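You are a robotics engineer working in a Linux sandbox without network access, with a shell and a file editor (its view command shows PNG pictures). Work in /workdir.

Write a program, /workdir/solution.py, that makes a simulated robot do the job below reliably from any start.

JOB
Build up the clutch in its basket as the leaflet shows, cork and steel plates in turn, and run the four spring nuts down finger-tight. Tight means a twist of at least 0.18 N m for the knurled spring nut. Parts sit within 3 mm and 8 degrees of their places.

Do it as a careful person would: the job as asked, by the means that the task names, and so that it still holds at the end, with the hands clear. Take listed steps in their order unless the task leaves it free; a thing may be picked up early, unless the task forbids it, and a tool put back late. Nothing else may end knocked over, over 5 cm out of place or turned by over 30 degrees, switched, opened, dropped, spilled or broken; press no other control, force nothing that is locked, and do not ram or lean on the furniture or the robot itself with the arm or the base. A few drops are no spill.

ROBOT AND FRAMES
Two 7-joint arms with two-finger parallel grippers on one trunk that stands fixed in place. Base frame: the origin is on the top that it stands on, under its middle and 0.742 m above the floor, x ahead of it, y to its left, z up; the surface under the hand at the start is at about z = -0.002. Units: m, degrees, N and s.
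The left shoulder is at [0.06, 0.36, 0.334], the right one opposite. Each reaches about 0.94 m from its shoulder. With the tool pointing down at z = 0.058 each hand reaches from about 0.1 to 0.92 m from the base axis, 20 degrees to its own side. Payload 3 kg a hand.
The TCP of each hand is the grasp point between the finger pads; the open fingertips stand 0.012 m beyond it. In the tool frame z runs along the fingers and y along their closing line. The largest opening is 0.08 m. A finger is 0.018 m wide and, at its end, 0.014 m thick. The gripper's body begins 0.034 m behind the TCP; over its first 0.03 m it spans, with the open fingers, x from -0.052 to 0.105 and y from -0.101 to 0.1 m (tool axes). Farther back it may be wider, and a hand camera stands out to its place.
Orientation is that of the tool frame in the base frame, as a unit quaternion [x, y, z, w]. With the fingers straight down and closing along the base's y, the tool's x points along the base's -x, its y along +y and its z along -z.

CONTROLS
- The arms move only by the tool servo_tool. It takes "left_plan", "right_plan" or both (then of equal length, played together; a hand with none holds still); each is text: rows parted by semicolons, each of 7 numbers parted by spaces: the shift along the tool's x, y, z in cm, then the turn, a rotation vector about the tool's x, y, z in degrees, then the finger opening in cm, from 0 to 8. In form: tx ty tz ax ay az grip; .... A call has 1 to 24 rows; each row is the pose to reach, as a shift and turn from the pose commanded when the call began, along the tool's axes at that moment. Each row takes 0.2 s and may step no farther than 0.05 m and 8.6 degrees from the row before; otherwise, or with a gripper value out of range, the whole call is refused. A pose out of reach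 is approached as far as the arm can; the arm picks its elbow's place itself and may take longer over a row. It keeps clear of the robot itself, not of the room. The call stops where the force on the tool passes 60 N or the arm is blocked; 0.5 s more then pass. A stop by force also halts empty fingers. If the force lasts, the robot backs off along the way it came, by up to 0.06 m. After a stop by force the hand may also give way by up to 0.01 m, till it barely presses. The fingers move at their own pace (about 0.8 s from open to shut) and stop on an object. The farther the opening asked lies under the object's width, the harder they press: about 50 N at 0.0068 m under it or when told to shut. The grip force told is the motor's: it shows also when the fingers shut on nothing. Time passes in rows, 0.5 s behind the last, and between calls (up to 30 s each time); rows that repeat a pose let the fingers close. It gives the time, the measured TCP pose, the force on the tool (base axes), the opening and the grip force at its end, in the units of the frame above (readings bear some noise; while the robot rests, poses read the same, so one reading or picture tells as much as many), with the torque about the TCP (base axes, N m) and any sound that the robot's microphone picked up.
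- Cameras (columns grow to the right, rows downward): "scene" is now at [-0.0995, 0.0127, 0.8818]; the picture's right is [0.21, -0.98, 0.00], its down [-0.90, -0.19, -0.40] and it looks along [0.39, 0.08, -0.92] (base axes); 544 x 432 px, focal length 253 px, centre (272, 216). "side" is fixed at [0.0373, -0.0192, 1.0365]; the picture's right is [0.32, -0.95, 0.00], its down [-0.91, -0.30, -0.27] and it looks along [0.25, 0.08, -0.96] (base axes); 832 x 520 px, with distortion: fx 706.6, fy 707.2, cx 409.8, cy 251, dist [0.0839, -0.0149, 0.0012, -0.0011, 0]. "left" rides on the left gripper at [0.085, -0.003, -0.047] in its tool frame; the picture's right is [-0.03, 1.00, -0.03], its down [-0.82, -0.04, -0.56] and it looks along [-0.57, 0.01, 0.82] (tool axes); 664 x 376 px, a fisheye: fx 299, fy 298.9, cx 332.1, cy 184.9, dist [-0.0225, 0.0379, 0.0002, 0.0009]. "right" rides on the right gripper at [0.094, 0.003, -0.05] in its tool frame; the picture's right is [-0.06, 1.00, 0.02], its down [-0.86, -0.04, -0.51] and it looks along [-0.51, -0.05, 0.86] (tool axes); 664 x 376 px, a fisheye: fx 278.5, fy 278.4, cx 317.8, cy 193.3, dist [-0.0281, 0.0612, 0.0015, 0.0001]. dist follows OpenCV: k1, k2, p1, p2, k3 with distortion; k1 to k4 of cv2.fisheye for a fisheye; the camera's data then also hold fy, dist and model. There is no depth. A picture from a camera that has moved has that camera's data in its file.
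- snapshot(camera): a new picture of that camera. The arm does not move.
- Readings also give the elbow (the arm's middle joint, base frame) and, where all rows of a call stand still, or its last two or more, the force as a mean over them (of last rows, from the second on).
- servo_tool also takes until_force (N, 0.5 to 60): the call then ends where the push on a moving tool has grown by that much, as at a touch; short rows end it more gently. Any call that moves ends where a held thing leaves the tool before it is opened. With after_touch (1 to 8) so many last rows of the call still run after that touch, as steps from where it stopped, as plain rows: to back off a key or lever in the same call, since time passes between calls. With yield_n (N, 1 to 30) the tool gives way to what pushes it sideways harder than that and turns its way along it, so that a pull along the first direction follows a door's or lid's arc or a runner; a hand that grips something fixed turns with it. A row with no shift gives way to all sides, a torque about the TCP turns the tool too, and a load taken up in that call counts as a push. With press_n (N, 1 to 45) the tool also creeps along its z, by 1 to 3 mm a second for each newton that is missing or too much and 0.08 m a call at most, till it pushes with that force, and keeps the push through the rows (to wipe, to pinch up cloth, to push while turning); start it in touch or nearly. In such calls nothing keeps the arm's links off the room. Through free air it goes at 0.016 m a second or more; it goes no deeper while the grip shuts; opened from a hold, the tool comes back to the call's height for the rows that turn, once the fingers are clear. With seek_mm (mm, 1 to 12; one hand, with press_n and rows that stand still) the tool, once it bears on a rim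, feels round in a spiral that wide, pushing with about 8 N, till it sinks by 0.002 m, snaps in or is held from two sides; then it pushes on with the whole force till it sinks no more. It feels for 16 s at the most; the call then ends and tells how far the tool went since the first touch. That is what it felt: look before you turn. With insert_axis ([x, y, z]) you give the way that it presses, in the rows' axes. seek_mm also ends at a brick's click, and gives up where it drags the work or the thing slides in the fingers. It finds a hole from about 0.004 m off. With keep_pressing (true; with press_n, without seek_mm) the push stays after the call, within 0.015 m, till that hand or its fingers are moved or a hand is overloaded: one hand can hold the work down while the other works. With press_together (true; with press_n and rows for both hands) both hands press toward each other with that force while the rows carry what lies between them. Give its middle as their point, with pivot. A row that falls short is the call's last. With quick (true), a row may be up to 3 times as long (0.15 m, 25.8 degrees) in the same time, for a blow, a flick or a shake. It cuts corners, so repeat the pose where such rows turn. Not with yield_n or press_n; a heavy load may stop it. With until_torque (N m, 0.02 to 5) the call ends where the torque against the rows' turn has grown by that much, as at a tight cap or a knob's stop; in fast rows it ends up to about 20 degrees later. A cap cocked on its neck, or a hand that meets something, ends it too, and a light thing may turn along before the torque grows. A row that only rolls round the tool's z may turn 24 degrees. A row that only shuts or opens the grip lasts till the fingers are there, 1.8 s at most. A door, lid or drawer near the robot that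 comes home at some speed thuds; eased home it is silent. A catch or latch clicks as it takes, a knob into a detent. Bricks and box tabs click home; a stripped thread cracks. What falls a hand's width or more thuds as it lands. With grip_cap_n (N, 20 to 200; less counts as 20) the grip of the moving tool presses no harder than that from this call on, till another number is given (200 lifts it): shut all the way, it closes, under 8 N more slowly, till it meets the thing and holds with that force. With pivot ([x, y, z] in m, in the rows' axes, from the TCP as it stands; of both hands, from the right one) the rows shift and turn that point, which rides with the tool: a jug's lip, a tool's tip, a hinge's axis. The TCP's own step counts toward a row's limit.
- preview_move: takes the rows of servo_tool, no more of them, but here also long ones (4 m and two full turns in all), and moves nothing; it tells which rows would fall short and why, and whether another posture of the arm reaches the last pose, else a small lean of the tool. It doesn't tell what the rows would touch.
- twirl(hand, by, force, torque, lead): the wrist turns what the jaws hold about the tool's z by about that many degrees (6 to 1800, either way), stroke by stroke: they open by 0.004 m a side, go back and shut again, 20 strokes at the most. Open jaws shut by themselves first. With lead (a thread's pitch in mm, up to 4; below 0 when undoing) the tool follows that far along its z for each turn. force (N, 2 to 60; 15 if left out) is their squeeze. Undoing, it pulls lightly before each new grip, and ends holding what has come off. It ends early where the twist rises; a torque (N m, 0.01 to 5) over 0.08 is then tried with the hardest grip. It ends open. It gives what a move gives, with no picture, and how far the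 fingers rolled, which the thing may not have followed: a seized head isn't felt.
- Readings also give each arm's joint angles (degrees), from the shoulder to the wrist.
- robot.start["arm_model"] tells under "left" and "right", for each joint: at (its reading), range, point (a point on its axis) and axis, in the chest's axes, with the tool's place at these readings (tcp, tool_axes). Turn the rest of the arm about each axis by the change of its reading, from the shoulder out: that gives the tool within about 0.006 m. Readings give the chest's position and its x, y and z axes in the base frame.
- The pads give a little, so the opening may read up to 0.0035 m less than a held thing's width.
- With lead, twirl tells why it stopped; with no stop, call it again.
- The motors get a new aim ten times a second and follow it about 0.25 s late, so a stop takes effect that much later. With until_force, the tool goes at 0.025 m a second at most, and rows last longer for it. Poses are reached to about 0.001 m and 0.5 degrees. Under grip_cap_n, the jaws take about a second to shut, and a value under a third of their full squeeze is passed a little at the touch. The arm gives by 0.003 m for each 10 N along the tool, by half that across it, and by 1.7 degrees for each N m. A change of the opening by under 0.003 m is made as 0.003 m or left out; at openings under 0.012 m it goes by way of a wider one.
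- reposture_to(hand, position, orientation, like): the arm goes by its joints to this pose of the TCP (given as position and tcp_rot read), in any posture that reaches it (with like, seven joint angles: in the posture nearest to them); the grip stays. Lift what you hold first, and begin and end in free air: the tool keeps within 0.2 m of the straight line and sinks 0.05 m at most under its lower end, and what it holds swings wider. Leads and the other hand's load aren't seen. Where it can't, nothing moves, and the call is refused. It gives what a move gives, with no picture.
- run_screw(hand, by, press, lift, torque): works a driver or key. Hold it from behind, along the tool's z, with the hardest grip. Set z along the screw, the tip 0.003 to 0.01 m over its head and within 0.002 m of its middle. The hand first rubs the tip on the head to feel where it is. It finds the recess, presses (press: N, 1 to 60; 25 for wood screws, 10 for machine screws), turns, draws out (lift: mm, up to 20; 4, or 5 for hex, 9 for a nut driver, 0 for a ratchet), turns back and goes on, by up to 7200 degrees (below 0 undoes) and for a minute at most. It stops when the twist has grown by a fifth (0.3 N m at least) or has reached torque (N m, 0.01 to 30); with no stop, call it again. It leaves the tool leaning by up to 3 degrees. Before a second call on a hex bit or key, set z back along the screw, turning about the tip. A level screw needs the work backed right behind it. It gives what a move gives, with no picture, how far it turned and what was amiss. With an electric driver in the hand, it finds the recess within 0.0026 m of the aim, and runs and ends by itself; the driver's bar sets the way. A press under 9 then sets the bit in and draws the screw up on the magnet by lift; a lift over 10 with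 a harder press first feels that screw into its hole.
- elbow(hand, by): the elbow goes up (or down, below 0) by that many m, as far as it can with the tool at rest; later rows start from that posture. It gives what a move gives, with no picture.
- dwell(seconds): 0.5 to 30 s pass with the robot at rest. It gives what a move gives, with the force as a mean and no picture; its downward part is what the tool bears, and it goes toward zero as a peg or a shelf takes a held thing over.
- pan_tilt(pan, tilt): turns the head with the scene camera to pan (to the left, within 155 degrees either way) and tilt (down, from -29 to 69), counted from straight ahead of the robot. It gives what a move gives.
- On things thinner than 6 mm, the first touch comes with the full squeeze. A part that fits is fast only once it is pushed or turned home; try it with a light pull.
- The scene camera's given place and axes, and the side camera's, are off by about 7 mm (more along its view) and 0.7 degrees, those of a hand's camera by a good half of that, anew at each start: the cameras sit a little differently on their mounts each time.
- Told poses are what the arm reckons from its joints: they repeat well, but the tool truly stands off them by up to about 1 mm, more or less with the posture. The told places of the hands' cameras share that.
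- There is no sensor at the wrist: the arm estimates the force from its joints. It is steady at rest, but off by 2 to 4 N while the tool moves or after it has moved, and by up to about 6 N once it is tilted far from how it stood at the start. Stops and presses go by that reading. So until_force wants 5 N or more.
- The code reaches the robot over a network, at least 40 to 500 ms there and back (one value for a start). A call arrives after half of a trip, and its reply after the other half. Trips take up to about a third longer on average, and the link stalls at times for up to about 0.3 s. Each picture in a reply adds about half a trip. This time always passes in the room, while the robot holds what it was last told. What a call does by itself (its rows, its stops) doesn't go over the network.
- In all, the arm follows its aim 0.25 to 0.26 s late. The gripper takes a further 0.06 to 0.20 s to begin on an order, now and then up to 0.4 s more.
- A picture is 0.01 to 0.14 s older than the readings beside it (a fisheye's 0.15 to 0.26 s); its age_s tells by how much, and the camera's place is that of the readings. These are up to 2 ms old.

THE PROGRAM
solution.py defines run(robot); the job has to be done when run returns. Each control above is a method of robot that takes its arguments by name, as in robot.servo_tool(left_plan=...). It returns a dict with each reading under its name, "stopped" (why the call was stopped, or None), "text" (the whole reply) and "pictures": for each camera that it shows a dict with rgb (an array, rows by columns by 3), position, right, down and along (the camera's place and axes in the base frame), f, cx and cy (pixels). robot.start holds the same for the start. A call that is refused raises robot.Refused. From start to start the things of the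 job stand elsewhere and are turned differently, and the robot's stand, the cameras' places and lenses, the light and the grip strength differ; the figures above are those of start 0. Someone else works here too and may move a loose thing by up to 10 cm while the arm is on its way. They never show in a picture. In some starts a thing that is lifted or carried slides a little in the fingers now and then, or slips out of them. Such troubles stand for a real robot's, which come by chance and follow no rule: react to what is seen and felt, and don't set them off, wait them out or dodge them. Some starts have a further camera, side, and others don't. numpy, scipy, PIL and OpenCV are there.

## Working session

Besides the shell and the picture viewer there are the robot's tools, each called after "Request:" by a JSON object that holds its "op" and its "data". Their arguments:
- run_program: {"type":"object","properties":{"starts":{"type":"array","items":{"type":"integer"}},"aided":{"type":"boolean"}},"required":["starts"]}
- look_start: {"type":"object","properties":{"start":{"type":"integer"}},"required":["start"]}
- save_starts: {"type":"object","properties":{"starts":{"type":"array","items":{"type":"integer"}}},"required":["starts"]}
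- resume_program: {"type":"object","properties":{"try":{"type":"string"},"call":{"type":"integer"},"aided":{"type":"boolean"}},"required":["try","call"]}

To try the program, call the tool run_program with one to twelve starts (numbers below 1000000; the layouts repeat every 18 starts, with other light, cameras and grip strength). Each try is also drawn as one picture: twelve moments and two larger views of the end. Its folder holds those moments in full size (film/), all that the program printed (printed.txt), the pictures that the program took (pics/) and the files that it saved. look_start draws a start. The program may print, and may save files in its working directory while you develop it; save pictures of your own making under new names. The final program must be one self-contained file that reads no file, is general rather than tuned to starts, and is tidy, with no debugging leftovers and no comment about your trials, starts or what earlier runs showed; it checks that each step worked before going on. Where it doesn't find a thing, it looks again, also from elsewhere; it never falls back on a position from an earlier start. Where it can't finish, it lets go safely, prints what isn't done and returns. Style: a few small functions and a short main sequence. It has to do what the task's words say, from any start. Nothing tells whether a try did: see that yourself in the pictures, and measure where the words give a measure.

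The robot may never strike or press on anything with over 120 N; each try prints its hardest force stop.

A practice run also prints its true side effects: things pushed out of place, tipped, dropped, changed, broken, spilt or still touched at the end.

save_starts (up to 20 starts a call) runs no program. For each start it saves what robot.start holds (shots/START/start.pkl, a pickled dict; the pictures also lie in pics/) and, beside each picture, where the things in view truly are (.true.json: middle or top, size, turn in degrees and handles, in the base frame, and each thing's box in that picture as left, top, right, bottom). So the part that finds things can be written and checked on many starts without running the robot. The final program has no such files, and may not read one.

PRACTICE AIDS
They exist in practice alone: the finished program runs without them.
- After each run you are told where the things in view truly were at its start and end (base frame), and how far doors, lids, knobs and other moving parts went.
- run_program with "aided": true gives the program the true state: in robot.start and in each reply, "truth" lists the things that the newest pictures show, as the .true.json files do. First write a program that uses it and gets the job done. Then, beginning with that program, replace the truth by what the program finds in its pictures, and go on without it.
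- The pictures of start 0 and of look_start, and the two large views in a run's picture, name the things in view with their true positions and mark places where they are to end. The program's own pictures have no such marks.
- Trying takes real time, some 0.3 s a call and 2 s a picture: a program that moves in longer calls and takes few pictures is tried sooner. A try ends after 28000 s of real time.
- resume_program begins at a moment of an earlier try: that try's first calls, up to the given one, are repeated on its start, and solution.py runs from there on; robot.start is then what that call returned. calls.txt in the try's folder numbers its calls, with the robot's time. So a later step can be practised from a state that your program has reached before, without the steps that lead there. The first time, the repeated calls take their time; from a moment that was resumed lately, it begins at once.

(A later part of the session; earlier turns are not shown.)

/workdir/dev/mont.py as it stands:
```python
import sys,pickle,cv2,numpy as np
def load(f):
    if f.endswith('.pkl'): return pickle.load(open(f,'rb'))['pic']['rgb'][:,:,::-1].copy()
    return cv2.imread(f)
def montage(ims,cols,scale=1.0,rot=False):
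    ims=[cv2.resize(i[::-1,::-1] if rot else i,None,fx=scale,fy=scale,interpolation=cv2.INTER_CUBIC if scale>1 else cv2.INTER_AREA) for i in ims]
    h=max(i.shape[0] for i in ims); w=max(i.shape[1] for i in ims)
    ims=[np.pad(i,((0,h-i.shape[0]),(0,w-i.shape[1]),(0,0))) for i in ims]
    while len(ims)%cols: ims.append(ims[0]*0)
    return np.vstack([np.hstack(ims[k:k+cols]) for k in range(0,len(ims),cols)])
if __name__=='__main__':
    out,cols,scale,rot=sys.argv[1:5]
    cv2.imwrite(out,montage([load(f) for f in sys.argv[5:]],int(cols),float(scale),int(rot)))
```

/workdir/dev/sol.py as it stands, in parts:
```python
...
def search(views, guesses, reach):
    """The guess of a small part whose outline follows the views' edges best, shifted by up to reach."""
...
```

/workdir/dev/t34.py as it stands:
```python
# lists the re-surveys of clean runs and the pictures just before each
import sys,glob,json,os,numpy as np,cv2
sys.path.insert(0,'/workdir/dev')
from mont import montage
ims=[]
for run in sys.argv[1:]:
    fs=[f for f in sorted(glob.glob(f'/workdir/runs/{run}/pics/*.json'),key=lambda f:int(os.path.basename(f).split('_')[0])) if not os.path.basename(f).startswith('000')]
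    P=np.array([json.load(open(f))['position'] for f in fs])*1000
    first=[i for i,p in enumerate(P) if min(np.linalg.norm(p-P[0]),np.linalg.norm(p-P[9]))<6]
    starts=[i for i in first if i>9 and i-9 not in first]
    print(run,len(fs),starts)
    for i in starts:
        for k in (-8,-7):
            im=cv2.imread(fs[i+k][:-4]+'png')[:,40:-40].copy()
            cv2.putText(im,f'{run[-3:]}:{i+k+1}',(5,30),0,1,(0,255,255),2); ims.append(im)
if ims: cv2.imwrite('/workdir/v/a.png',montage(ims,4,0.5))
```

Request:
{"op": "run_program", "data": {"starts": [224,225,226,227,228,229,230,231,232,233,234,235], "aided": false}}

```text
start 224: the program ran to its end; ended at 1795 s after 896 calls; force stops 0; side effects: none; picture: runs/046_start224/film.png
truly, at the start (base frame, m): cork-lined plate middle [0.278, 0.178, 0.018], turned -83.0 degrees; toothed steel plate middle [0.242, -0.292, 0.017], turned -95.0 degrees; cork-lined plate middle [0.307, 0.337, 0.018], turned -97.0 degrees; toothed steel plate middle [0.376, -0.284, 0.017], turned -99.0 degrees; cork-lined plate middle [0.438, 0.316, 0.018], turned -103.0 degrees; pressure plate middle [0.455, 0.167, 0.025], turned -102.0 degrees; brass thrust button middle [0.462, -0.097, 0.008], turned -25.0 degrees; clutch spring middle [0.469, -0.247, 0.008], turned 117.0 degrees; clutch spring middle [0.337, -0.379, 0.008], turned -15.0 degrees; clutch spring middle [0.391, 0.018, 0.008], turned -106.0 degrees; clutch spring middle [0.379, 0.055, 0.008], turned 46.0 degrees; knurled spring nut middle [0.372, -0.059, 0.003], turned -32.0 degrees; knurled spring nut middle [0.318, -0.21, 0.003], turned -110.0 degrees; knurled spring nut middle [0.166, 0.102, 0.003], turned 30.0 degrees; knurled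 spring nut middle [0.202, 0.023, 0.003], turned -4.0 degrees; clutch pack leaflet middle [0.602, -0.018, 0.12], turned -100.0 degrees
truly, at the end (base frame, m): cork-lined plate middle [0.28, 0.024, 0.027], turned -142.0 degrees; toothed steel plate middle [0.28, 0.023, 0.03], turned -157.0 degrees; cork-lined plate middle [0.28, 0.023, 0.032], turned -96.0 degrees; toothed steel plate middle [0.279, 0.023, 0.035], turned 23.0 degrees; cork-lined plate middle [0.281, 0.023, 0.038], turned -51.0 degrees; pressure plate middle [0.281, 0.023, 0.048], turned -97.0 degrees; brass thrust button middle [0.28, 0.023, 0.056], turned -167.0 degrees; clutch spring middle [0.277, -0.005, 0.054], turned -146.0 degrees; clutch spring middle [0.284, 0.053, 0.054], turned -37.0 degrees; clutch spring middle [0.31, 0.02, 0.054], turned -144.0 degrees; clutch spring middle [0.251, 0.027, 0.054], turned 71.0 degrees; knurled spring nut middle [0.309, 0.02, 0.071], turned 139.0 degrees; knurled spring nut middle [0.283, 0.053, 0.071], turned 147.0 degrees; knurled spring nut middle [0.276, -0.006, 0.071], turned -145.0 degrees; knurled spring nut middle [0.251, 0.027, 0.071], turned -96.0 degrees

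start 225: the program ran to its end; ended at 2362 s after 1225 calls; force stops 0; side effects: none; picture: runs/046_start225/film.png
truly, at the start (base frame, m): cork-lined plate middle [0.31, 0.205, 0.02], turned -83.0 degrees; toothed steel plate middle [0.294, -0.287, 0.02], turned -88.0 degrees; cork-lined plate middle [0.289, 0.335, 0.02], turned -97.0 degrees; toothed steel plate middle [0.445, -0.294, 0.02], turned -92.0 degrees; cork-lined plate middle [0.442, 0.339, 0.02], turned -85.0 degrees; pressure plate middle [0.446, 0.191, 0.027], turned -90.0 degrees; brass thrust button middle [0.224, -0.113, 0.01], turned 33.0 degrees; clutch spring middle [0.474, 0.052, 0.01], turned 160.0 degrees; clutch spring middle [0.257, -0.035, 0.01], turned -63.0 degrees; clutch spring middle [0.175, -0.187, 0.01], turned 97.0 degrees; clutch spring middle [0.2, -0.009, 0.01], turned 127.0 degrees; knurled spring nut middle [0.169, -0.056, 0.005], turned -5.0 degrees; knurled spring nut middle [0.429, -0.114, 0.02], turned 123.0 degrees; knurled spring nut middle [0.53, -0.205, 0.005], turned -106.0 degrees; knurled spring nut middle [0.171, -0.151, 0.005], turned 1.0 degrees; clutch pack leaflet middle [0.631, 0.018, 0.124], turned -91.0 degrees
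truly, at the end (base frame, m): cork-lined plate middle [0.305, 0.024, 0.028], turned -136.0 degrees; toothed steel plate middle [0.305, 0.025, 0.031], turned -62.0 degrees; cork-lined plate middle [0.305, 0.025, 0.033], turned -46.0 degrees; toothed steel plate middle [0.305, 0.025, 0.036], turned -61.0 degrees; cork-lined plate middle [0.304, 0.025, 0.038], turned -136.0 degrees; pressure plate middle [0.305, 0.024, 0.048], turned 178.0 degrees; brass thrust button middle [0.305, 0.024, 0.055], turned 167.0 degrees; clutch spring middle [0.304, -0.003, 0.054], turned -145.0 degrees; clutch spring middle [0.277, 0.025, 0.054], turned -40.0 degrees; clutch spring middle [0.305, 0.052, 0.054], turned 108.0 degrees; clutch spring middle [0.333, 0.024, 0.054], turned 59.0 degrees; knurled spring nut middle [0.277, 0.025, 0.069], turned -162.0 degrees; knurled spring nut middle [0.332, 0.024, 0.069], turned -44.0 degrees; knurled spring nut middle [0.305, 0.053, 0.069], turned 19.0 degrees; knurled spring nut middle [0.304, -0.003, 0.069], turned -154.0 degrees

start 226: the program ran to its end; ended at 2080 s after 1026 calls; force stops 0; side effects: none; picture: runs/046_start226/film.png
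truly, at the start (base frame, m): cork-lined plate middle [0.256, 0.254, 0.012], turned -100.0 degrees; toothed steel plate middle [0.3, -0.236, 0.011], turned -85.0 degrees; cork-lined plate middle [0.238, 0.393, 0.012], turned -82.0 degrees; toothed steel plate middle [0.431, -0.229, 0.011], turned -100.0 degrees; cork-lined plate middle [0.394, 0.412, 0.012], turned -81.0 degrees; pressure plate middle [0.425, 0.254, 0.019], turned -77.0 degrees; brass thrust button middle [0.22, -0.172, 0.002], turned -25.0 degrees; clutch spring middle [0.455, 0.123, 0.002], turned 142.0 degrees; clutch spring middle [0.159, 0.057, 0.002], turned -138.0 degrees; clutch spring middle [0.334, -0.333, 0.002], turned 50.0 degrees; clutch spring middle [0.347, -0.07, 0.018], turned 107.0 degrees; knurled spring nut middle [0.155, 0.231, -0.003], turned 82.0 degrees; knurled spring nut middle [0.192, -0.084, -0.003], turned -177.0 degrees; knurled spring nut middle [0.378, 0.038, -0.003], turned -101.0 degrees; knurled spring nut middle [0.302, 0.001, -0.003], turned 76.0 degrees; clutch pack leaflet middle [0.609, 0.103, 0.122], turned -85.0 degrees
truly, at the end (base frame, m): cork-lined plate middle [0.283, 0.076, 0.022], turned 140.0 degrees; toothed steel plate middle [0.284, 0.076, 0.024], turned -26.0 degrees; cork-lined plate middle [0.284, 0.076, 0.027], turned -85.0 degrees; toothed steel plate middle [0.284, 0.076, 0.029], turned -145.0 degrees; cork-lined plate middle [0.284, 0.076, 0.032], turned 139.0 degrees; pressure plate middle [0.284, 0.077, 0.042], turned -86.0 degrees; brass thrust button middle [0.284, 0.076, 0.05], turned -21.0 degrees; clutch spring middle [0.281, 0.106, 0.048], turned 71.0 degrees; clutch spring middle [0.313, 0.079, 0.048], turned -107.0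 degrees; clutch spring middle [0.286, 0.046, 0.048], turned 127.0 degrees; clutch spring middle [0.254, 0.074, 0.048], turned 126.0 degrees; knurled spring nut middle [0.286, 0.047, 0.065], turned 121.0 degrees; knurled spring nut middle [0.281, 0.106, 0.065], turned -32.0 degrees; knurled spring nut middle [0.313, 0.079, 0.065], turned 66.0 degrees; knurled spring nut middle [0.254, 0.074, 0.065], turned -3.0 degrees

start 227: the program ran to its end; ended at 2416 s after 1223 calls; force stops 0; side effects: none; picture: runs/046_start227/film.png
truly, at the start (base frame, m): cork-lined plate middle [0.245, 0.264, 0.02], turned -87.0 degrees; toothed steel plate middle [0.276, -0.233, 0.019], turned -92.0 degrees; cork-lined plate middle [0.232, 0.401, 0.02], turned -72.0 degrees; toothed steel plate middle [0.42, -0.23, 0.019], turned -88.0 degrees; cork-lined plate middle [0.386, 0.381, 0.02], turned -77.0 degrees; pressure plate middle [0.382, 0.247, 0.026], turned -79.0 degrees; brass thrust button middle [0.493, -0.205, 0.009], turned -20.0 degrees; clutch spring middle [0.271, -0.114, 0.024], turned 152.0 degrees; clutch spring middle [0.231, 0.003, 0.009], turned 67.0 degrees; clutch spring middle [0.163, -0.001, 0.009], turned -70.0 degrees; clutch spring middle [0.383, 0.164, 0.009], turned -168.0 degrees; knurled spring nut middle [0.272, -0.147, 0.005], turned -74.0 degrees; knurled spring nut middle [0.409, -0.068, 0.019], turned -1.0 degrees; knurled spring nut middle [0.176, -0.1, 0.005], turned 157.0 degrees; knurled spring nut middle [0.351, 0.013, 0.005], turned -84.0 degrees; clutch pack leaflet middle [0.604, 0.105, 0.141], turned -89.0 degrees
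truly, at the end (base frame, m): cork-lined plate middle [0.27, 0.078, 0.027], turned -88.0 degrees; toothed steel plate middle [0.27, 0.078, 0.03], turned -148.0 degrees; cork-lined plate middle [0.271, 0.077, 0.037], turned 137.0 degrees; toothed steel plate middle [0.271, 0.078, 0.035], turned -59.0 degrees; cork-lined plate middle [0.271, 0.078, 0.032], turned -134.0 degrees; pressure plate middle [0.27, 0.078, 0.047], turned 1.0 degrees; brass thrust button middle [0.27, 0.078, 0.054], turned 11.0 degrees; clutch spring middle [0.271, 0.05, 0.053], turned 152.0 degrees; clutch spring middle [0.298, 0.079, 0.053], turned 81.0 degrees; clutch spring middle [0.243, 0.077, 0.053], turned -161.0 degrees; clutch spring middle [0.27, 0.105, 0.053], turned -138.0 degrees; knurled spring nut middle [0.271, 0.05, 0.068], turned -104.0 degrees; knurled spring nut middle [0.243, 0.076, 0.068], turned -77.0 degrees; knurled spring nut middle [0.27, 0.105, 0.068], turned -145.0 degrees; knurled spring nut middle [0.298, 0.078, 0.068], turned -126.0 degrees

start 228: the program ran to its end; ended at 2071 s after 939 calls; force stops 0; side effects: none; picture: runs/046_start228/film.png
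truly, at the start (base frame, m): cork-lined plate middle [0.271, 0.201, 0.019], turned -92.0 degrees; toothed steel plate middle [0.273, -0.274, 0.018], turned -75.0 degrees; cork-lined plate middle [0.312, 0.352, 0.019], turned -103.0 degrees; toothed steel plate middle [0.433, -0.28, 0.018], turned -90.0 degrees; cork-lined plate middle [0.438, 0.347, 0.019], turned -90.0 degrees; pressure plate middle [0.433, 0.199, 0.026], turned -86.0 degrees; brass thrust button middle [0.32, -0.118, 0.025], turned -131.0 degrees; clutch spring middle [0.193, 0.023, 0.009], turned -37.0 degrees; clutch spring middle [0.413, -0.114, 0.025], turned -99.0 degrees; clutch spring middle [0.227, 0.1, 0.006], turned 52.0 degrees; clutch spring middle [0.259, -0.041, 0.009], turned 168.0 degrees; knurled spring nut middle [0.445, -0.047, 0.004], turned -13.0 degrees; knurled spring nut middle [0.282, 0.11, 0.004], turned -9.0 degrees; knurled spring nut middle [0.433, -0.359, 0.004], turned -113.0 degrees; knurled spring nut middle [0.204, -0.044, 0.004], turned -114.0 degrees; clutch pack leaflet middle [0.614, -0.001, 0.126], turned -90.0 degrees
truly, at the end (base frame, m): cork-lined plate middle [0.295, 0.033, 0.029], turned 44.0 degrees; toothed steel plate middle [0.296, 0.033, 0.031], turned -31.0 degrees; cork-lined plate middle [0.295, 0.033, 0.034], turned -91.0 degrees; toothed steel plate middle [0.296, 0.033, 0.037], turned 148.0 degrees; cork-lined plate middle [0.295, 0.033, 0.039], turned -136.0 degrees; pressure plate middle [0.296, 0.033, 0.05], turned 179.0 degrees; brass thrust button middle [0.296, 0.032, 0.058], turned -72.0 degrees; clutch spring middle [0.326, 0.032, 0.056], turned 51.0 degrees; clutch spring middle [0.296, 0.063, 0.056], turned -13.0 degrees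; clutch spring middle [0.296, 0.003, 0.056], turned -25.0 degrees; clutch spring middle [0.266, 0.033, 0.056], turned 135.0 degrees; knurled spring nut middle [0.296, 0.003, 0.073], turned -155.0 degrees; knurled spring nut middle [0.266, 0.033, 0.073], turned -104.0 degrees; knurled spring nut middle [0.296, 0.063, 0.073], turned 64.0 degrees; knurled spring nut middle [0.326, 0.033, 0.073], turned -22.0 degrees

start 229: the program ran to its end; ended at 1785 s after 992 calls; force stops 0; side effects: none; picture: runs/046_start229/film.png
truly, at the start (base frame, m): cork-lined plate middle [0.267, 0.249, 0.013], turned -96.0 degrees; toothed steel plate middle [0.252, -0.231, 0.012], turned -109.0 degrees; cork-lined plate middle [0.271, 0.403, 0.013], turned -77.0 degrees; toothed steel plate middle [0.383, -0.229, 0.012], turned -81.0 degrees; cork-lined plate middle [0.414, 0.381, 0.013], turned -95.0 degrees; pressure plate middle [0.397, 0.26, 0.02], turned -106.0 degrees; brass thrust button middle [0.315, -0.152, 0.003], turned 13.0 degrees; clutch spring middle [0.135, -0.041, 0.003], turned 73.0 degrees; clutch spring middle [0.155, 0.032, 0.003], turned -135.0 degrees; clutch spring middle [0.208, -0.006, 0.003], turned -34.0 degrees; clutch spring middle [0.45, 0.073, 0.003], turned 49.0 degrees; knurled spring nut middle [0.274, -0.083, 0.013], turned -101.0 degrees; knurled spring nut middle [0.385, -0.06, 0.013], turned -171.0 degrees; knurled spring nut middle [0.191, 0.053, -0.002], turned -11.0 degrees; knurled spring nut middle [0.433, 0.117, -0.002], turned 62.0 degrees; clutch pack leaflet middle [0.58, 0.078, 0.121], turned -94.0 degrees
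truly, at the end (base frame, m): cork-lined plate middle [0.263, 0.085, 0.021], turned -137.0 degrees; toothed steel plate middle [0.264, 0.085, 0.024], turned -62.0 degrees; cork-lined plate middle [0.263, 0.086, 0.026], turned -137.0 degrees; toothed steel plate middle [0.264, 0.084, 0.029], turned 148.0 degrees; cork-lined plate middle [0.263, 0.085, 0.031], turned 133.0 degrees; pressure plate middle [0.264, 0.085, 0.042], turned -92.0 degrees; brass thrust button middle [0.265, 0.085, 0.049], turned -35.0 degrees; clutch spring middle [0.262, 0.056, 0.047], turned -4.0 degrees; clutch spring middle [0.293, 0.084, 0.047], turned -122.0 degrees; clutch spring middle [0.235, 0.086, 0.047], turned -37.0 degrees; clutch spring middle [0.264, 0.113, 0.047], turned 107.0 degrees; knurled spring nut middle [0.292, 0.084, 0.064], turned -74.0 degrees; knurled spring nut middle [0.264, 0.114, 0.064], turned 117.0 degrees; knurled spring nut middle [0.235, 0.086, 0.064], turned 15.0 degrees; knurled spring nut middle [0.262, 0.056, 0.064], turned 130.0 degrees

start 230: the program ran to its end; ended at 1839 s after 904 calls; force stops 0; side effects: none; picture: runs/046_start230/film.png
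truly, at the start (base frame, m): cork-lined plate middle [0.331, 0.3, 0.015], turned -95.0 degrees; toothed steel plate middle [0.294, -0.188, 0.014], turned -105.0 degrees; cork-lined plate middle [0.336, 0.442, 0.015], turned -95.0 degrees; toothed steel plate middle [0.422, -0.195, 0.014], turned -86.0 degrees; cork-lined plate middle [0.478, 0.413, 0.015], turned -81.0 degrees; pressure plate middle [0.478, 0.279, 0.022], turned -100.0 degrees; brass thrust button middle [0.208, 0.201, 0.005], turned 173.0 degrees; clutch spring middle [0.336, -0.055, 0.021], turned 162.0 degrees; clutch spring middle [0.453, 0.045, 0.005], turned 153.0 degrees; clutch spring middle [0.246, -0.26, 0.005], turned -107.0 degrees; clutch spring middle [0.168, -0.035, 0.005], turned -30.0 degrees; knurled spring nut middle [0.414, -0.281, 0.0], turned 174.0 degrees; knurled spring nut middle [0.427, 0.089, 0.0], turned -133.0 degrees; knurled spring nut middle [0.274, 0.066, 0.0], turned 137.0 degrees; knurled spring nut middle [0.515, -0.14, 0.0], turned 120.0 degrees; clutch pack leaflet middle [0.63, 0.105, 0.118], turned -96.0 degrees
truly, at the end (base frame, m): cork-lined plate middle [0.319, 0.127, 0.025], turned 130.0 degrees; toothed steel plate middle [0.32, 0.127, 0.027], turned -155.0 degrees; cork-lined plate middle [0.319, 0.126, 0.03], turned -50.0 degrees; toothed steel plate middle [0.319, 0.127, 0.032], turned -35.0 degrees; cork-lined plate middle [0.32, 0.126, 0.035], turned -140.0 degrees; pressure plate middle [0.32, 0.127, 0.046], turned -5.0 degrees; brass thrust button middle [0.319, 0.127, 0.054], turned 138.0 degrees; clutch spring middle [0.349, 0.124, 0.052], turned 157.0 degrees; clutch spring middle [0.289, 0.129, 0.052], turned 157.0 degrees; clutch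 spring middle [0.322, 0.156, 0.052], turned -142.0 degrees; clutch spring middle [0.317, 0.097, 0.052], turned -110.0 degrees; knurled spring nut middle [0.322, 0.157, 0.068], turned -111.0 degrees; knurled spring nut middle [0.349, 0.125, 0.068], turned -53.0 degrees; knurled spring nut middle [0.29, 0.13, 0.068], turned 132.0 degrees; knurled spring nut middle [0.317, 0.097, 0.068], turned -166.0 degrees

start 231: the program ran to its end; ended at 2142 s after 1053 calls; force stops 0; side effects: none; picture: runs/046_start231/film.png
truly, at the start (base frame, m): cork-lined plate middle [0.273, 0.25, 0.016], turned -92.0 degrees; toothed steel plate middle [0.245, -0.231, 0.015], turned -89.0 degrees; cork-lined plate middle [0.282, 0.394, 0.016], turned -90.0 degrees; toothed steel plate middle [0.376, -0.244, 0.015], turned -100.0 degrees; cork-lined plate middle [0.414, 0.391, 0.016], turned -94.0 degrees; pressure plate middle [0.405, 0.243, 0.023], turned -87.0 degrees; brass thrust button middle [0.29, -0.149, 0.006], turned 131.0 degrees; clutch spring middle [0.292, 0.17, 0.003], turned 169.0 degrees; clutch spring middle [0.343, 0.119, 0.006], turned 33.0 degrees; clutch spring middle [0.144, -0.141, 0.006], turned 4.0 degrees; clutch spring middle [0.488, -0.233, 0.006], turned -55.0 degrees; knurled spring nut middle [0.156, 0.188, 0.001], turned 116.0 degrees; knurled spring nut middle [0.16, -0.025, 0.001], turned -37.0 degrees; knurled spring nut middle [0.284, -0.313, 0.001], turned 79.0 degrees; knurled spring nut middle [0.164, 0.06, 0.001], turned 63.0 degrees; clutch pack leaflet middle [0.586, 0.047, 0.126], turned -94.0 degrees
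truly, at the end (base frame, m): cork-lined plate middle [0.269, 0.084, 0.025], turned -138.0 degrees; toothed steel plate middle [0.268, 0.084, 0.028], turned -32.0 degrees; cork-lined plate middle [0.269, 0.084, 0.03], turned -47.0 degrees; toothed steel plate middle [0.269, 0.083, 0.033], turned 28.0 degrees; cork-lined plate middle [0.268, 0.083, 0.036], turned -138.0 degrees; pressure plate middle [0.269, 0.083, 0.046], turned 87.0 degrees; brass thrust button middle [0.269, 0.084, 0.054], turned 82.0 degrees; clutch spring middle [0.298, 0.082, 0.052], turned 29.0 degrees; clutch spring middle [0.24, 0.085, 0.052], turned 15.0 degrees; clutch spring middle [0.268, 0.054, 0.052], turned 91.0 degrees; clutch spring middle [0.27, 0.112, 0.052], turned 30.0 degrees; knurled spring nut middle [0.298, 0.082, 0.068], turned 33.0 degrees; knurled spring nut middle [0.267, 0.054, 0.068], turned -98.0 degrees; knurled spring nut middle [0.27, 0.113, 0.068], turned -41.0 degrees; knurled spring nut middle [0.239, 0.085, 0.068], turned 71.0 degrees

start 232: the program ran to its end; ended at 2695 s after 1386 calls; force stops 0; side effects: none; picture: runs/046_start232/film.png
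truly, at the start (base frame, m): cork-lined plate middle [0.311, 0.19, 0.015], turned -89.0 degrees; toothed steel plate middle [0.294, -0.279, 0.014], turned -114.0 degrees; cork-lined plate middle [0.31, 0.333, 0.015], turned -107.0 degrees; toothed steel plate middle [0.405, -0.287, 0.014], turned -89.0 degrees; cork-lined plate middle [0.487, 0.343, 0.015], turned -91.0 degrees; pressure plate middle [0.466, 0.171, 0.022], turned -96.0 degrees; brass thrust button middle [0.371, -0.062, 0.005], turned -69.0 degrees; clutch spring middle [0.486, 0.066, 0.005], turned 82.0 degrees; clutch spring middle [0.355, -0.135, 0.02], turned 160.0 degrees; clutch spring middle [0.369, -0.027, 0.005], turned -122.0 degrees; clutch spring middle [0.247, 0.11, 0.005], turned 172.0 degrees; knurled spring nut middle [0.541, -0.216, 0.0], turned 155.0 degrees; knurled spring nut middle [0.298, -0.172, 0.015], turned -40.0 degrees; knurled spring nut middle [0.171, -0.124, 0.0], turned 124.0 degrees; knurled spring nut middle [0.2, 0.079, 0.0], turned -41.0 degrees; clutch pack leaflet middle [0.626, 0.007, 0.12], turned -95.0 degrees
truly, at the end (base frame, m): cork-lined plate middle [0.312, 0.034, 0.023], turned -50.0 degrees; toothed steel plate middle [0.313, 0.034, 0.026], turned -64.0 degrees; cork-lined plate middle [0.312, 0.034, 0.028], turned -95.0 degrees; toothed steel plate middle [0.313, 0.034, 0.031], turned -34.0 degrees; cork-lined plate middle [0.313, 0.034, 0.033], turned -49.0 degrees; pressure plate middle [0.313, 0.033, 0.043], turned -95.0 degrees; brass thrust button middle [0.312, 0.033, 0.051], turned -104.0 degrees; clutch spring middle [0.315, 0.062, 0.049], turned 152.0 degrees; clutch spring middle [0.311, 0.006, 0.049], turned 155.0 degrees;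 clutch spring middle [0.285, 0.036, 0.049], turned -88.0 degrees; clutch spring middle [0.34, 0.031, 0.049], turned -118.0 degrees; knurled spring nut middle [0.315, 0.062, 0.065], turned 107.0 degrees; knurled spring nut middle [0.34, 0.032, 0.065], turned -93.0 degrees; knurled spring nut middle [0.31, 0.006, 0.065], turned 67.0 degrees; knurled spring nut middle [0.284, 0.036, 0.065], turned -144.0 degrees

start 233: the program ran to its end; ended at 3448 s after 2132 calls; force stops 0; side effects: none; picture: runs/046_start233/film.png
truly, at the start (base frame, m): cork-lined plate middle [0.306, 0.24, 0.014], turned -80.0 degrees; toothed steel plate middle [0.267, -0.265, 0.013], turned -89.0 degrees; cork-lined plate middle [0.297, 0.368, 0.014], turned -94.0 degrees; toothed steel plate middle [0.385, -0.276, 0.013], turned -108.0 degrees; cork-lined plate middle [0.457, 0.354, 0.014], turned -88.0 degrees; pressure plate middle [0.435, 0.209, 0.021], turned -96.0 degrees; brass thrust button middle [0.363, 0.004, 0.004], turned -117.0 degrees; clutch spring middle [0.299, -0.188, 0.001], turned 175.0 degrees; clutch spring middle [0.211, 0.011, 0.004], turned 72.0 degrees; clutch spring middle [0.353, 0.08, 0.004], turned -85.0 degrees; clutch spring middle [0.411, 0.021, 0.004], turned -130.0 degrees; knurled spring nut middle [0.407, -0.356, -0.001], turned -167.0 degrees; knurled spring nut middle [0.179, 0.074, -0.001], turned -28.0 degrees; knurled spring nut middle [0.296, -0.038, -0.001], turned -18.0 degrees; knurled spring nut middle [0.229, -0.357, -0.001], turned 55.0 degrees; clutch pack leaflet middle [0.609, 0.038, 0.13], turned -96.0 degrees
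truly, at the end (base frame, m): cork-lined plate middle [0.277, 0.05, 0.023], turned -139.0 degrees; toothed steel plate middle [0.276, 0.05, 0.026], turned -123.0 degrees; cork-lined plate middle [0.276, 0.05, 0.028], turned -49.0 degrees; toothed steel plate middle [0.277, 0.049, 0.031], turned -95.0 degrees; cork-lined plate middle [0.277, 0.05, 0.034], turned -50.0 degrees; pressure plate middle [0.276, 0.05, 0.044], turned -94.0 degrees; brass thrust button middle [0.276, 0.05, 0.052], turned -92.0 degrees; clutch spring middle [0.279, 0.079, 0.05], turned -151.0 degrees; clutch spring middle [0.248, 0.052, 0.05], turned -143.0 degrees; clutch spring middle [0.305, 0.047, 0.05], turned 161.0 degrees; clutch spring middle [0.275, 0.021, 0.05], turned -60.0 degrees; knurled spring nut middle [0.407, -0.356, -0.001], turned -167.0 degrees; knurled spring nut middle [0.305, 0.048, 0.066], turned 84.0 degrees; knurled spring nut middle [0.247, 0.052, 0.066], turned -125.0 degrees; knurled spring nut middle [0.173, -0.343, -0.001], turned 55.0 degrees
Stopped: the left hand cannot get there. Not done: spring nut, spring nut.

start 234: the program ran to its end; ended at 2518 s after 1079 calls; force stops 0; side effects: none; picture: runs/046_start234/film.png
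truly, at the start (base frame, m): cork-lined plate middle [0.244, 0.252, 0.019], turned -91.0 degrees; toothed steel plate middle [0.251, -0.239, 0.018], turned -81.0 degrees; cork-lined plate middle [0.251, 0.387, 0.019], turned -85.0 degrees; toothed steel plate middle [0.362, -0.244, 0.018], turned -106.0 degrees; cork-lined plate middle [0.385, 0.37, 0.019], turned -89.0 degrees; pressure plate middle [0.376, 0.251, 0.025], turned -94.0 degrees; brass thrust button middle [0.424, 0.056, 0.008], turned 25.0 degrees; clutch spring middle [0.315, 0.118, 0.008], turned 43.0 degrees; clutch spring middle [0.165, 0.083, 0.008], turned 96.0 degrees; clutch spring middle [0.407, -0.006, 0.008], turned 95.0 degrees; clutch spring middle [0.228, -0.325, 0.008], turned -78.0 degrees; knurled spring nut middle [0.386, 0.147, 0.004], turned 120.0 degrees; knurled spring nut middle [0.131, -0.2, 0.004], turned 5.0 degrees; knurled spring nut middle [0.439, 0.12, 0.004], turned 47.0 degrees; knurled spring nut middle [0.373, -0.075, 0.018], turned -105.0 degrees; clutch pack leaflet middle [0.572, 0.084, 0.138], turned -91.0 degrees
truly, at the end (base frame, m): cork-lined plate middle [0.246, 0.073, 0.026], turned -136.0 degrees; toothed steel plate middle [0.246, 0.072, 0.029], turned -30.0 degrees; cork-lined plate middle [0.247, 0.072, 0.031], turned 0.0 degrees; toothed steel plate middle [0.247, 0.072, 0.034], turned -60.0 degrees; cork-lined plate middle [0.246, 0.073, 0.036], turned -91.0 degrees; pressure plate middle [0.247, 0.071, 0.046], turned -91.0 degrees; brass thrust button middle [0.247, 0.071, 0.054], turned -9.0 degrees; clutch spring middle [0.274, 0.071, 0.052], turned 41.0 degrees; clutch spring middle [0.219, 0.072, 0.052], turned 35.0 degrees; clutch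 spring middle [0.246, 0.044, 0.052], turned 16.0 degrees; clutch spring middle [0.246, 0.1, 0.052], turned -110.0 degrees; knurled spring nut middle [0.218, 0.072, 0.068], turned 90.0 degrees; knurled spring nut middle [0.247, 0.1, 0.068], turned -76.0 degrees; knurled spring nut middle [0.246, 0.044, 0.068], turned 26.0 degrees; knurled spring nut middle [0.274, 0.072, 0.068], turned 171.0 degrees

start 235: the program ran to its end; ended at 1965 s after 1006 calls; force stops 0; side effects: none; picture: runs/046_start235/film.png
truly, at the start (base frame, m): cork-lined plate middle [0.242, 0.199, 0.019], turned -83.0 degrees; toothed steel plate middle [0.275, -0.298, 0.018], turned -84.0 degrees; cork-lined plate middle [0.242, 0.337, 0.019], turned -96.0 degrees; toothed steel plate middle [0.429, -0.289, 0.018], turned -94.0 degrees; cork-lined plate middle [0.368, 0.335, 0.019], turned -87.0 degrees; pressure plate middle [0.385, 0.188, 0.026], turned -78.0 degrees; brass thrust button middle [0.435, -0.041, 0.009], turned 9.0 degrees; clutch spring middle [0.342, 0.043, 0.009], turned 75.0 degrees; clutch spring middle [0.396, 0.112, 0.009], turned -18.0 degrees; clutch spring middle [0.294, -0.146, 0.024], turned -11.0 degrees; clutch spring middle [0.154, -0.119, 0.009], turned 170.0 degrees; knurled spring nut middle [0.419, -0.019, 0.004], turned 53.0 degrees; knurled spring nut middle [0.331, -0.071, 0.004], turned -32.0 degrees; knurled spring nut middle [0.514, -0.233, 0.004], turned 133.0 degrees; knurled spring nut middle [0.22, -0.074, 0.004], turned 179.0 degrees; clutch pack leaflet middle [0.579, 0.094, 0.122], turned -87.0 degrees
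truly, at the end (base frame, m): cork-lined plate middle [0.262, 0.015, 0.027], turned -177.0 degrees; toothed steel plate middle [0.262, 0.016, 0.03], turned -56.0 degrees; cork-lined plate middle [0.261, 0.015, 0.032], turned -88.0 degrees; toothed steel plate middle [0.261, 0.015, 0.035], turned -148.0 degrees; cork-lined plate middle [0.261, 0.016, 0.037], turned -42.0 degrees; pressure plate middle [0.262, 0.015, 0.047], turned -178.0 degrees; brass thrust button middle [0.262, 0.015, 0.055], turned -78.0 degrees; clutch spring middle [0.289, 0.017, 0.053], turned 61.0 degrees; clutch spring middle [0.26, 0.044, 0.053], turned -31.0 degrees; clutch spring middle [0.233, 0.015, 0.053], turned 6.0 degrees; clutch spring middle [0.262, -0.013, 0.053], turned 157.0 degrees; knurled spring nut middle [0.26, 0.043, 0.069], turned 98.0 degrees; knurled spring nut middle [0.233, 0.014, 0.069], turned -140.0 degrees; knurled spring nut middle [0.263, -0.013, 0.069], turned -26.0 degrees; knurled spring nut middle [0.289, 0.016, 0.069], turned 34.0 degrees
```

View /workdir/runs/046_start233/film.png

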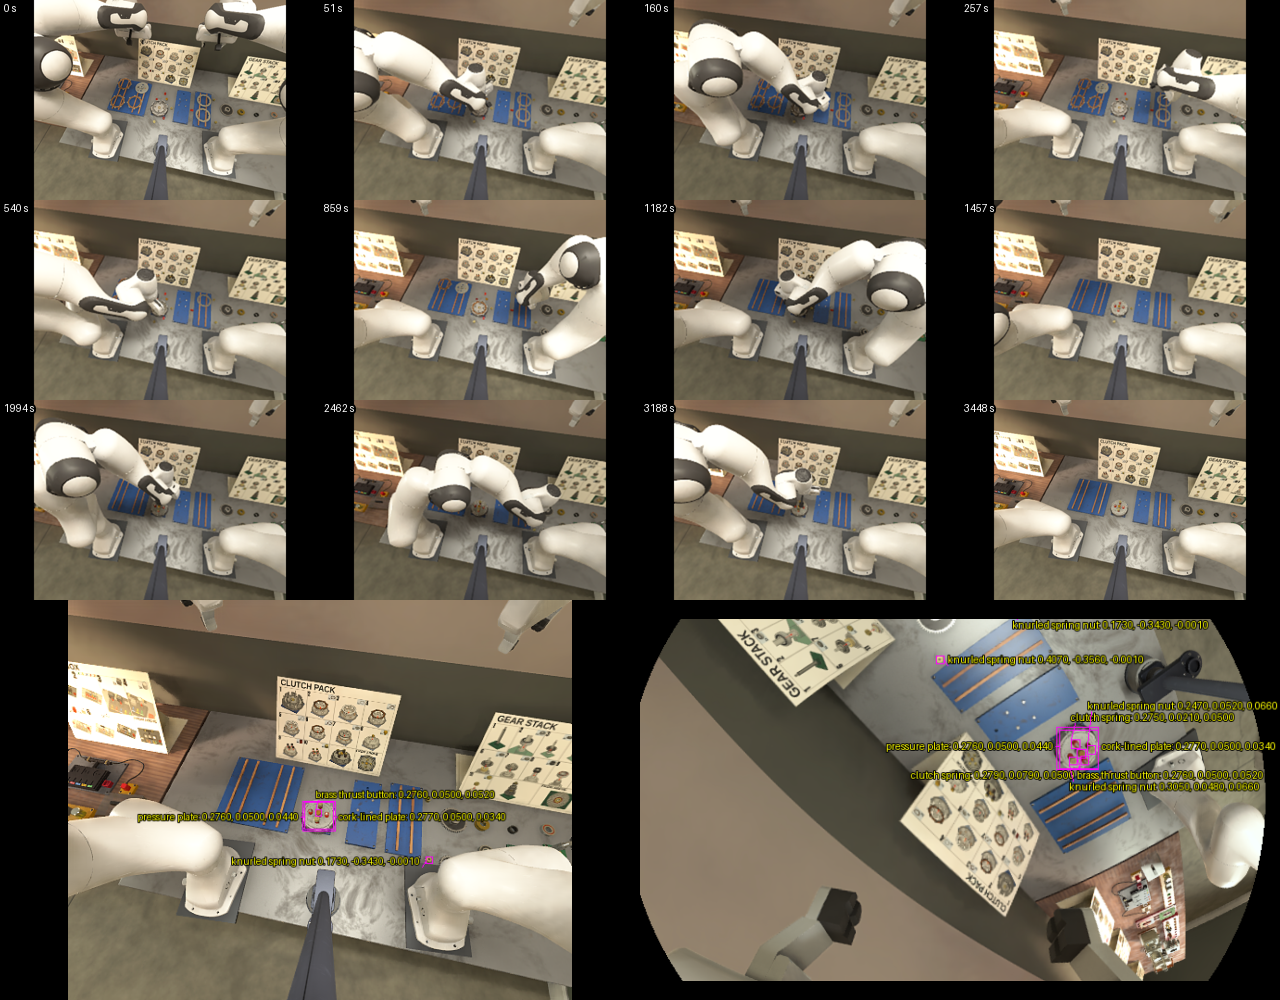

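```bash
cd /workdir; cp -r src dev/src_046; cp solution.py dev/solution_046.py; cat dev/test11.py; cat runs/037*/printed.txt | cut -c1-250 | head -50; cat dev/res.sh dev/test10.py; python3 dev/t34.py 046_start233
```

```text
def run(robot):
    b=Bench(robot); L,R=b.arms
    def probe(arm,heading,lean,az):
        out=toward(az); goal=None; res=[]
        for r in (170,155,140,128,116,105):
            tips=R.shoulder+r*out+3*UP
            goal=next(leaning(tips,az+heading,17,0,[(lean,0)]))[0]
            over=lifted(goal.shifted((250-r)*out),120)
            way=arm.detour(arm.aim,over)
            t=robot.preview_move(**arm.plan([*way[::len(way)//18+1],over,goal.shifted(30*UP),goal]))['text']
            n=len(way[::len(way)//18+1])
            if 'fall short' in t: log(arm.side,az,heading,lean,'fails at',r,'n',n,t[t.find('row'):][:230]); return
        log(arm.side,az,heading,lean,'all OK')
    for arm,H in ((L,[(180,-18),(180,-25),(180,-30),(160,-25),(200,-25),(0,42),(0,48),(-20,42),(20,42)]),(R,[(0,42),(0,48),(180,-25)])):
        arm.swing(Pose(OPEN_GROUND+230*UP,downward(-45*arm.sign)),slack=10)
        for az in (0,40):
            for h,l in H: probe(arm,h,l,az)
        b.park(arm)
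#!/bin/sh
# res.sh RUN_startN FROM TO [extra files]: build for resuming
cd /workdir; R=$1; python3 -c "
import pickle; B=pickle.load(open('runs/$1/state.pkl','rb'))['B']; print('BASKET=',[B[0].tolist(),B[1].tolist(),float(B[2])]); print('FROM,TO=$2,$3')" > /tmp/res.py; shift 3
sh dev/build.sh dev/spy.py dev/test8.py /tmp/res.py dev/test10.py $@

# resume harness: the first FROM steps are done
def _run(robot):
    bench,goals=Bench(robot),leaflet_order()
    try:
        global find_basket
        fb=find_basket
        def find_basket(*a):
            B=Pose(*map(np.array,BASKET[:2]),BASKET[2]); bench.seated=[Part(g.kind,B@g.pose) for g in goals[:FROM]]; return B
        persist(bench.explore)
        for goal in goals[FROM:TO]: persist(install,bench,goal)
    except Trouble as t: print('Stopped',t)
    finally: withdraw(bench)
ATTEMPTS=2
046_start233 447 [37, 91, 214, 242, 267, 295, 320, 348, 373, 401, 426]
```

```bash
cd /workdir && grep -v "^  #" runs/037*/log.txt | cut -c1-330 | head -40; grep -h "fall short" runs/037*/log.txt | head -3 | cut -c1-400; python3 - <<'EOF'
import pickle,numpy as np,glob
s=pickle.load(open(glob.glob('shots/*/start.pkl')[0],'rb'))
m=s['arm_model']['right']
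print(m if not isinstance(m,dict) else {k:v for k,v in m.items()})
EOF
```

```text
left 0 180 -18 fails at 128 n 13 row 15, 16 (row 15: the arm would meet the robot's body; short by 0.007 m and 0.0 degrees; no clear posture reaches the last pose from here; it does with the tool turned by [-10.0, 11.0, 3.0] degrees about the base axes)
left 0 180 -25 fails at 116 n 13 row 15, 16 (row 15: the arm would meet the robot's body; short by 0.011 m and 0.0 degrees; no clear posture reaches the last pose from here; it does with the tool turned by [-10.0, 11.0, 4.0] degrees about the base axes)
left 0 180 -30 fails at 116 n 13 row 15, 16 (row 15: the arm would meet the robot's body; short by 0.004 m and 0.0 degrees; no clear posture reaches the last pose from here; it does with the tool turned by [-9.0, 11.0, 5.0] degrees about the base axes)
left 0 160 -25 fails at 170 n 14 row 15, 16 (row 15: the arm is stretched; short by 0.023 m and 0.0 degrees; another posture of the arm reaches the last pose)
left 0 200 -25 fails at 128 n 11 row 14 (row 14: the arm would meet the robot's body; short by 0.028 m and 0.0 degrees; no clear posture reaches the last pose from here; it does with the tool turned by [-13.0, 7.0, 4.0] degrees about the base axes)
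left 0 0 42 fails at 170 n 16 row 16, 17, 18 (row 16: the arm is stretched; short by 0.024 m and 0.0 degrees; another posture of the arm reaches the last pose)
left 0 0 48 fails at 170 n 16 row 15, 16, 17, 18, 19 (row 15: the arm is stretched; short by 0.015 m and 0.0 degrees; no clear posture reaches the last pose from here; it does with the tool turned by [-20.0, 0.0, 22.0] degrees about the base axes)
left 0 -20 42 fails at 170 n 16 row 13, 14, 15, 16, 17, 18, 19 (row 13: the arm is stretched; short by 0.01 m and 0.0 degrees; no clear posture reaches the last pose from here; it does with the tool turned by [-22.0, -15.0, 14.0] degrees about the base axes)
left 0 20 42 fails at 128 n 17 row 19, 20 (row 19: the arm would meet the robot's body; short by 0.007 m and 0.0 degrees; no clear posture reaches the last pose from here; it does with the tool turned by [-11.0, 7.0, 7.0] degrees about the base axes)
left 40 180 -18 fails at 128 n 16 row 18, 19 (row 18: the arm would meet the robot's body; short by 0.01 m and 0.0 degrees; no clear posture reaches the last pose from here; it does with the tool turned by [-15.0, 2.0, 3.0] degrees about the base axes)
left 40 180 -25 fails at 116 n 17 row 19, 20 (row 19: the arm would meet the robot's body; short by 0.014 m and 0.0 degrees; no clear posture reaches the last pose from here; it does with the tool turned by [-14.0, 2.0, 4.0] degrees about the base axes)
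left 40 180 -30 fails at 116 n 17 row 19, 20 (row 19: the arm would meet the robot's body; short by 0.006 m and 0.0 degrees; no clear posture reaches the last pose from here; it does with the tool turned by [-14.0, 2.0, 5.0] degrees about the base axes)
left 40 160 -25 fails at 128 n 10 row 12, 13 (row 12: the arm would meet the robot's body; short by 0.004 m and 0.0 degrees; no clear posture reaches the last pose from here; it does with the tool turned by [-13.0, -5.0, 6.0] degrees about the base axes)
left 40 200 -25 fails at 128 n 14 row 16, 17 (row 16: the arm would meet the robot's body; short by 0.004 m and 0.0 degrees; no clear posture reaches the last pose from here; it does with the tool turned by [7.0, 12.0, -6.0] degrees about the base axes)
left 40 0 42 fails at 128 n 16 row 18, 19 (row 18: the arm would meet the robot's body; short by 0.009 m and 0.0 degrees; no clear posture reaches the last pose from here; it does with the tool turned by [-13.0, 3.0, 7.0] degrees about the base axes)
left 40 0 48 fails at 116 n 16 row 18, 19 (row 18: the arm would meet the robot's body; short by 0.008 m and 0.0 degrees; no clear posture reaches the last pose from here; it does with the tool turned by [-12.0, 4.0, 8.0] degrees about the base axes)
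left 40 -20 42 fails at 128 n 14 row 16, 17 (row 16: the arm would meet the robot's body; short by 0.01 m and 0.0 degrees; no clear posture reaches the last pose from here; it does with the tool turned by [-11.0, 7.0, 7.0] degrees about the base axes)
left 40 20 42 fails at 128 n 10 row 12, 13 (row 12: the arm would meet the robot's body; short by 0.01 m and 0.0 degrees; no clear posture reaches the last pose from here; it does with the tool turned by [-13.0, -2.0, 7.0] degrees about the base axes)
right 0 0 42 fails at 128 n 16 row 18, 19 (row 18: the arm would meet the robot's body; short by 0.003 m and 0.0 degrees; no clear posture reaches the last pose from here; it does with the tool turned by [-8.0, 11.0, 7.0] degrees about the base axes)
right 0 0 48 fails at 116 n 17 row 19, 20 (row 19: the arm would meet the robot's body; short by 0.004 m and 0.0 degrees; no clear posture reaches the last pose from here; it does with the tool turned by [-7.0, 11.0, 8.0] degrees about the base axes)
right 0 180 -25 fails at 170 n 14 row 16, 17 (row 16: the arm would meet the robot's body; short by 0.023 m and 0.0 degrees; another posture of the arm reaches the last pose)
right 40 0 42 fails at 128 n 11 row 13, 14 (row 13: the arm would meet the robot's body; short by 0.007 m and 0.0 degrees; no clear posture reaches the last pose from here; it does with the tool turned by [-13.0, 3.0, 7.0] degrees about the base axes)
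right 40 0 48 fails at 116 n 11 row 13, 14 (row 13: the arm would meet the robot's body; short by 0.006 m and 0.0 degrees; no clear posture reaches the last pose from here; it does with the tool turned by [-12.0, 4.0, 8.0] degrees about the base axes)
right 40 180 -25 fails at 170 n 15 row 17 (row 17: joint 4, 7 at its end (1 is at the shoulder); short by 0.007 m and 0.0 degrees; another posture of the arm reaches the last pose)
{'at': [9.01, 0.84, 5.09, 113.19, -0.12, 65.95, 14.09], 'range': [[-164.0, 164.0], [-99.0, 99.0], [-164.0, 164.0], [6.0, 174.0], [-164.0, 164.0], [-33.0, 179.0], [-209.0, 119.0]], 'point': [[0.06, -0.36, 0.0], [0.06, -0.36, 0.0], [0.0645, -0.3593, 0.316], [0.1446, -0.3392, 0.3148], [0.5173, -0.2454, 0.2338], [0.5173, -0.2454, 0.2338], [0.6027, -0.224, 0.1269]], 'axis': [[0.0, 0.0, 1.0], [-0.1566, 0.9877, 0.0], [0.0144, 0.0023, 0.9999], [-0.2436, 0.9699, 0.0013], [0.8857, 0.223, -0.4071], [-0.2445, 0.9697, -0.0007], [0.0006, -0.0006, -1.0]], 'slides': [False, False, False, False, False, False, False], 'tcp': [0.6027, -0.224, 0.0269], 'tool_axes': [[-1.0, -0.001, -0.0006], [-0.001, 1.0, -0.0006], [0.0006, -0.0006, -1.0]]}
```

```bash
cd /workdir
python3 - <<'EOF'
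import re,glob,numpy as np
for f in sorted(glob.glob('runs/0[34][3469]_start*/log.txt')+glob.glob('runs/023_start*/log.txt')):
    L=[l for l in open(f) if 'LOOK' in l or 'has moved' in l]
    def P(l):
        m=re.search(r'-> (\w+) \[(.*?)\] t(\d+) s([\d.-]+)',l); return m[1],np.array(m[2].split(),float),float(m[4])
    for i,l in enumerate(L):
        if 'has moved' in l and i and 'LOOK' in L[i-1]:
            k,a,_=P(L[i-1])
            n=[P(x) for x in L[i+1:] if 'LOOK' in x]
            n=[(np.linalg.norm((p-a)[:2]),p) for kk,p,s in n if kk==k and s>7]
            if n:
                d,p=min(n,key=lambda t:t[0]); print(f[5:17],k,a[:2],'->',p[:2],'d=%.0f'%d,'rbase %.0f'%min(np.hypot(p[0]-60,abs(p[1])-360),999),'rmast %.0f'%np.hypot(*p[:2]))
EOF
grep -n "has moved\|=====" runs/036_start53/log.txt | tail -4; grep -m1 -B3 -A3 "has moved" runs/036_start53/log.txt | cut -c1-200; grep snapshot runs/046_start233/calls.txt | sed -n 203,210p
```

```text
023_start13/ nut [192.  53.] -> [97. 69.] d=96 rbase 293 rmast 119
023_start14/ sprin [ 247. -263.] -> [ 246. -262.] d=1 rbase 210 rmast 359
036_start43/ sprin [460.  17.] -> [471. -25.] d=43 rbase 530 rmast 472
036_start53/ nut [ 229. -357.] -> [ 176. -358.] d=53 rbase 116 rmast 399
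039_start58/ thrus [411.  26.] -> [367.  -7.] d=55 rbase 468 rmast 367
039_start59/ nut [376.  -3.] -> [369.  47.] d=50 rbase 440 rmast 372
039_start60/ sprin [ 306. -134.] -> [ 266. -185.] d=65 rbase 270 rmast 324
039_start62/ sprin [ 469. -247.] -> [ 488. -341.] d=96 rbase 428 rmast 595
039_start63/ nut [ 171. -151.] -> [ 149. -103.] d=53 rbase 272 rmast 181
039_start65/ thrus [ 493. -206.] -> [ 493. -206.] d=0 rbase 460 rmast 534
039_start65/ thrus [ 493. -206.] -> [ 493. -206.] d=0 rbase 460 rmast 534
039_start67/ nut [432. 117.] -> [344. 152.] d=95 rbase 352 rmast 376
039_start70/ nut [ 298. -172.] -> [ 328. -130.] d=52 rbase 353 rmast 353
044_start213 sprin [293. 170.] -> [293. 172.] d=2 rbase 299 rmast 340
044_start213 sprin [293. 172.] -> [293. 173.] d=1 rbase 299 rmast 340
044_start213 sprin [293. 173.] -> [294. 172.] d=1 rbase 300 rmast 341
044_start213 sprin [294. 172.] -> [291. 171.] d=3 rbase 298 rmast 338
044_start216 thrus [424.  56.] -> [356.  89.] d=76 rbase 401 rmast 367
044_start219 sprin [393.  99.] -> [373.  23.] d=79 rbase 460 rmast 374
044_start220 thrus [412.  25.] -> [380.  53.] d=43 rbase 443 rmast 384
698:===== 11 spring nut
802:===== 12 spring nut
907:===== 13 spring nut
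932:TROUBLE the spring nut has moved
  #775 t1436 servo l {'until_force': 12} [ 231.4 -355.8   39.7] h-169.8 [  0.22 -18.  ] F [-0.1, -0.1, 0.8] Mz -0.11 w25.0 0.0 [  69   58    5   73   17   53 -108]  
  #776 pic 147 left
   fit nut_outline 1 [-0.06  0.09  0.  ] [-0. -0. -0.] 0.01
TROUBLE the spring nut has moved
  #777 t1437 servo l  [ 231.  -355.3  113. ] h-170.2 [  0.03 -17.9 ] F [-2.7, -0.3, -0.3] Mz 0.01 w25.0 0.1 [  68   50    6   76   16   58 -106]  
  #778 preview_move every row is in reach
  #779 t1442 servo l  [275.4  31.2 112.8] h-99.9 [ 0.13 -0.34] F [0.3, -0.3, -1.3] Mz 0.0 w79.8 0.0 [ 66   1 -10 158   1  21 -44]  
1011 1909.5 s snapshot
1018 1925.7 s snapshot
1021 1931.2 s snapshot
1025 1940.5 s snapshot
1033 1960.8 s snapshot
1038 1969.8 s snapshot
1041 1975.2 s snapshot
1044 1980.9 s snapshot
```

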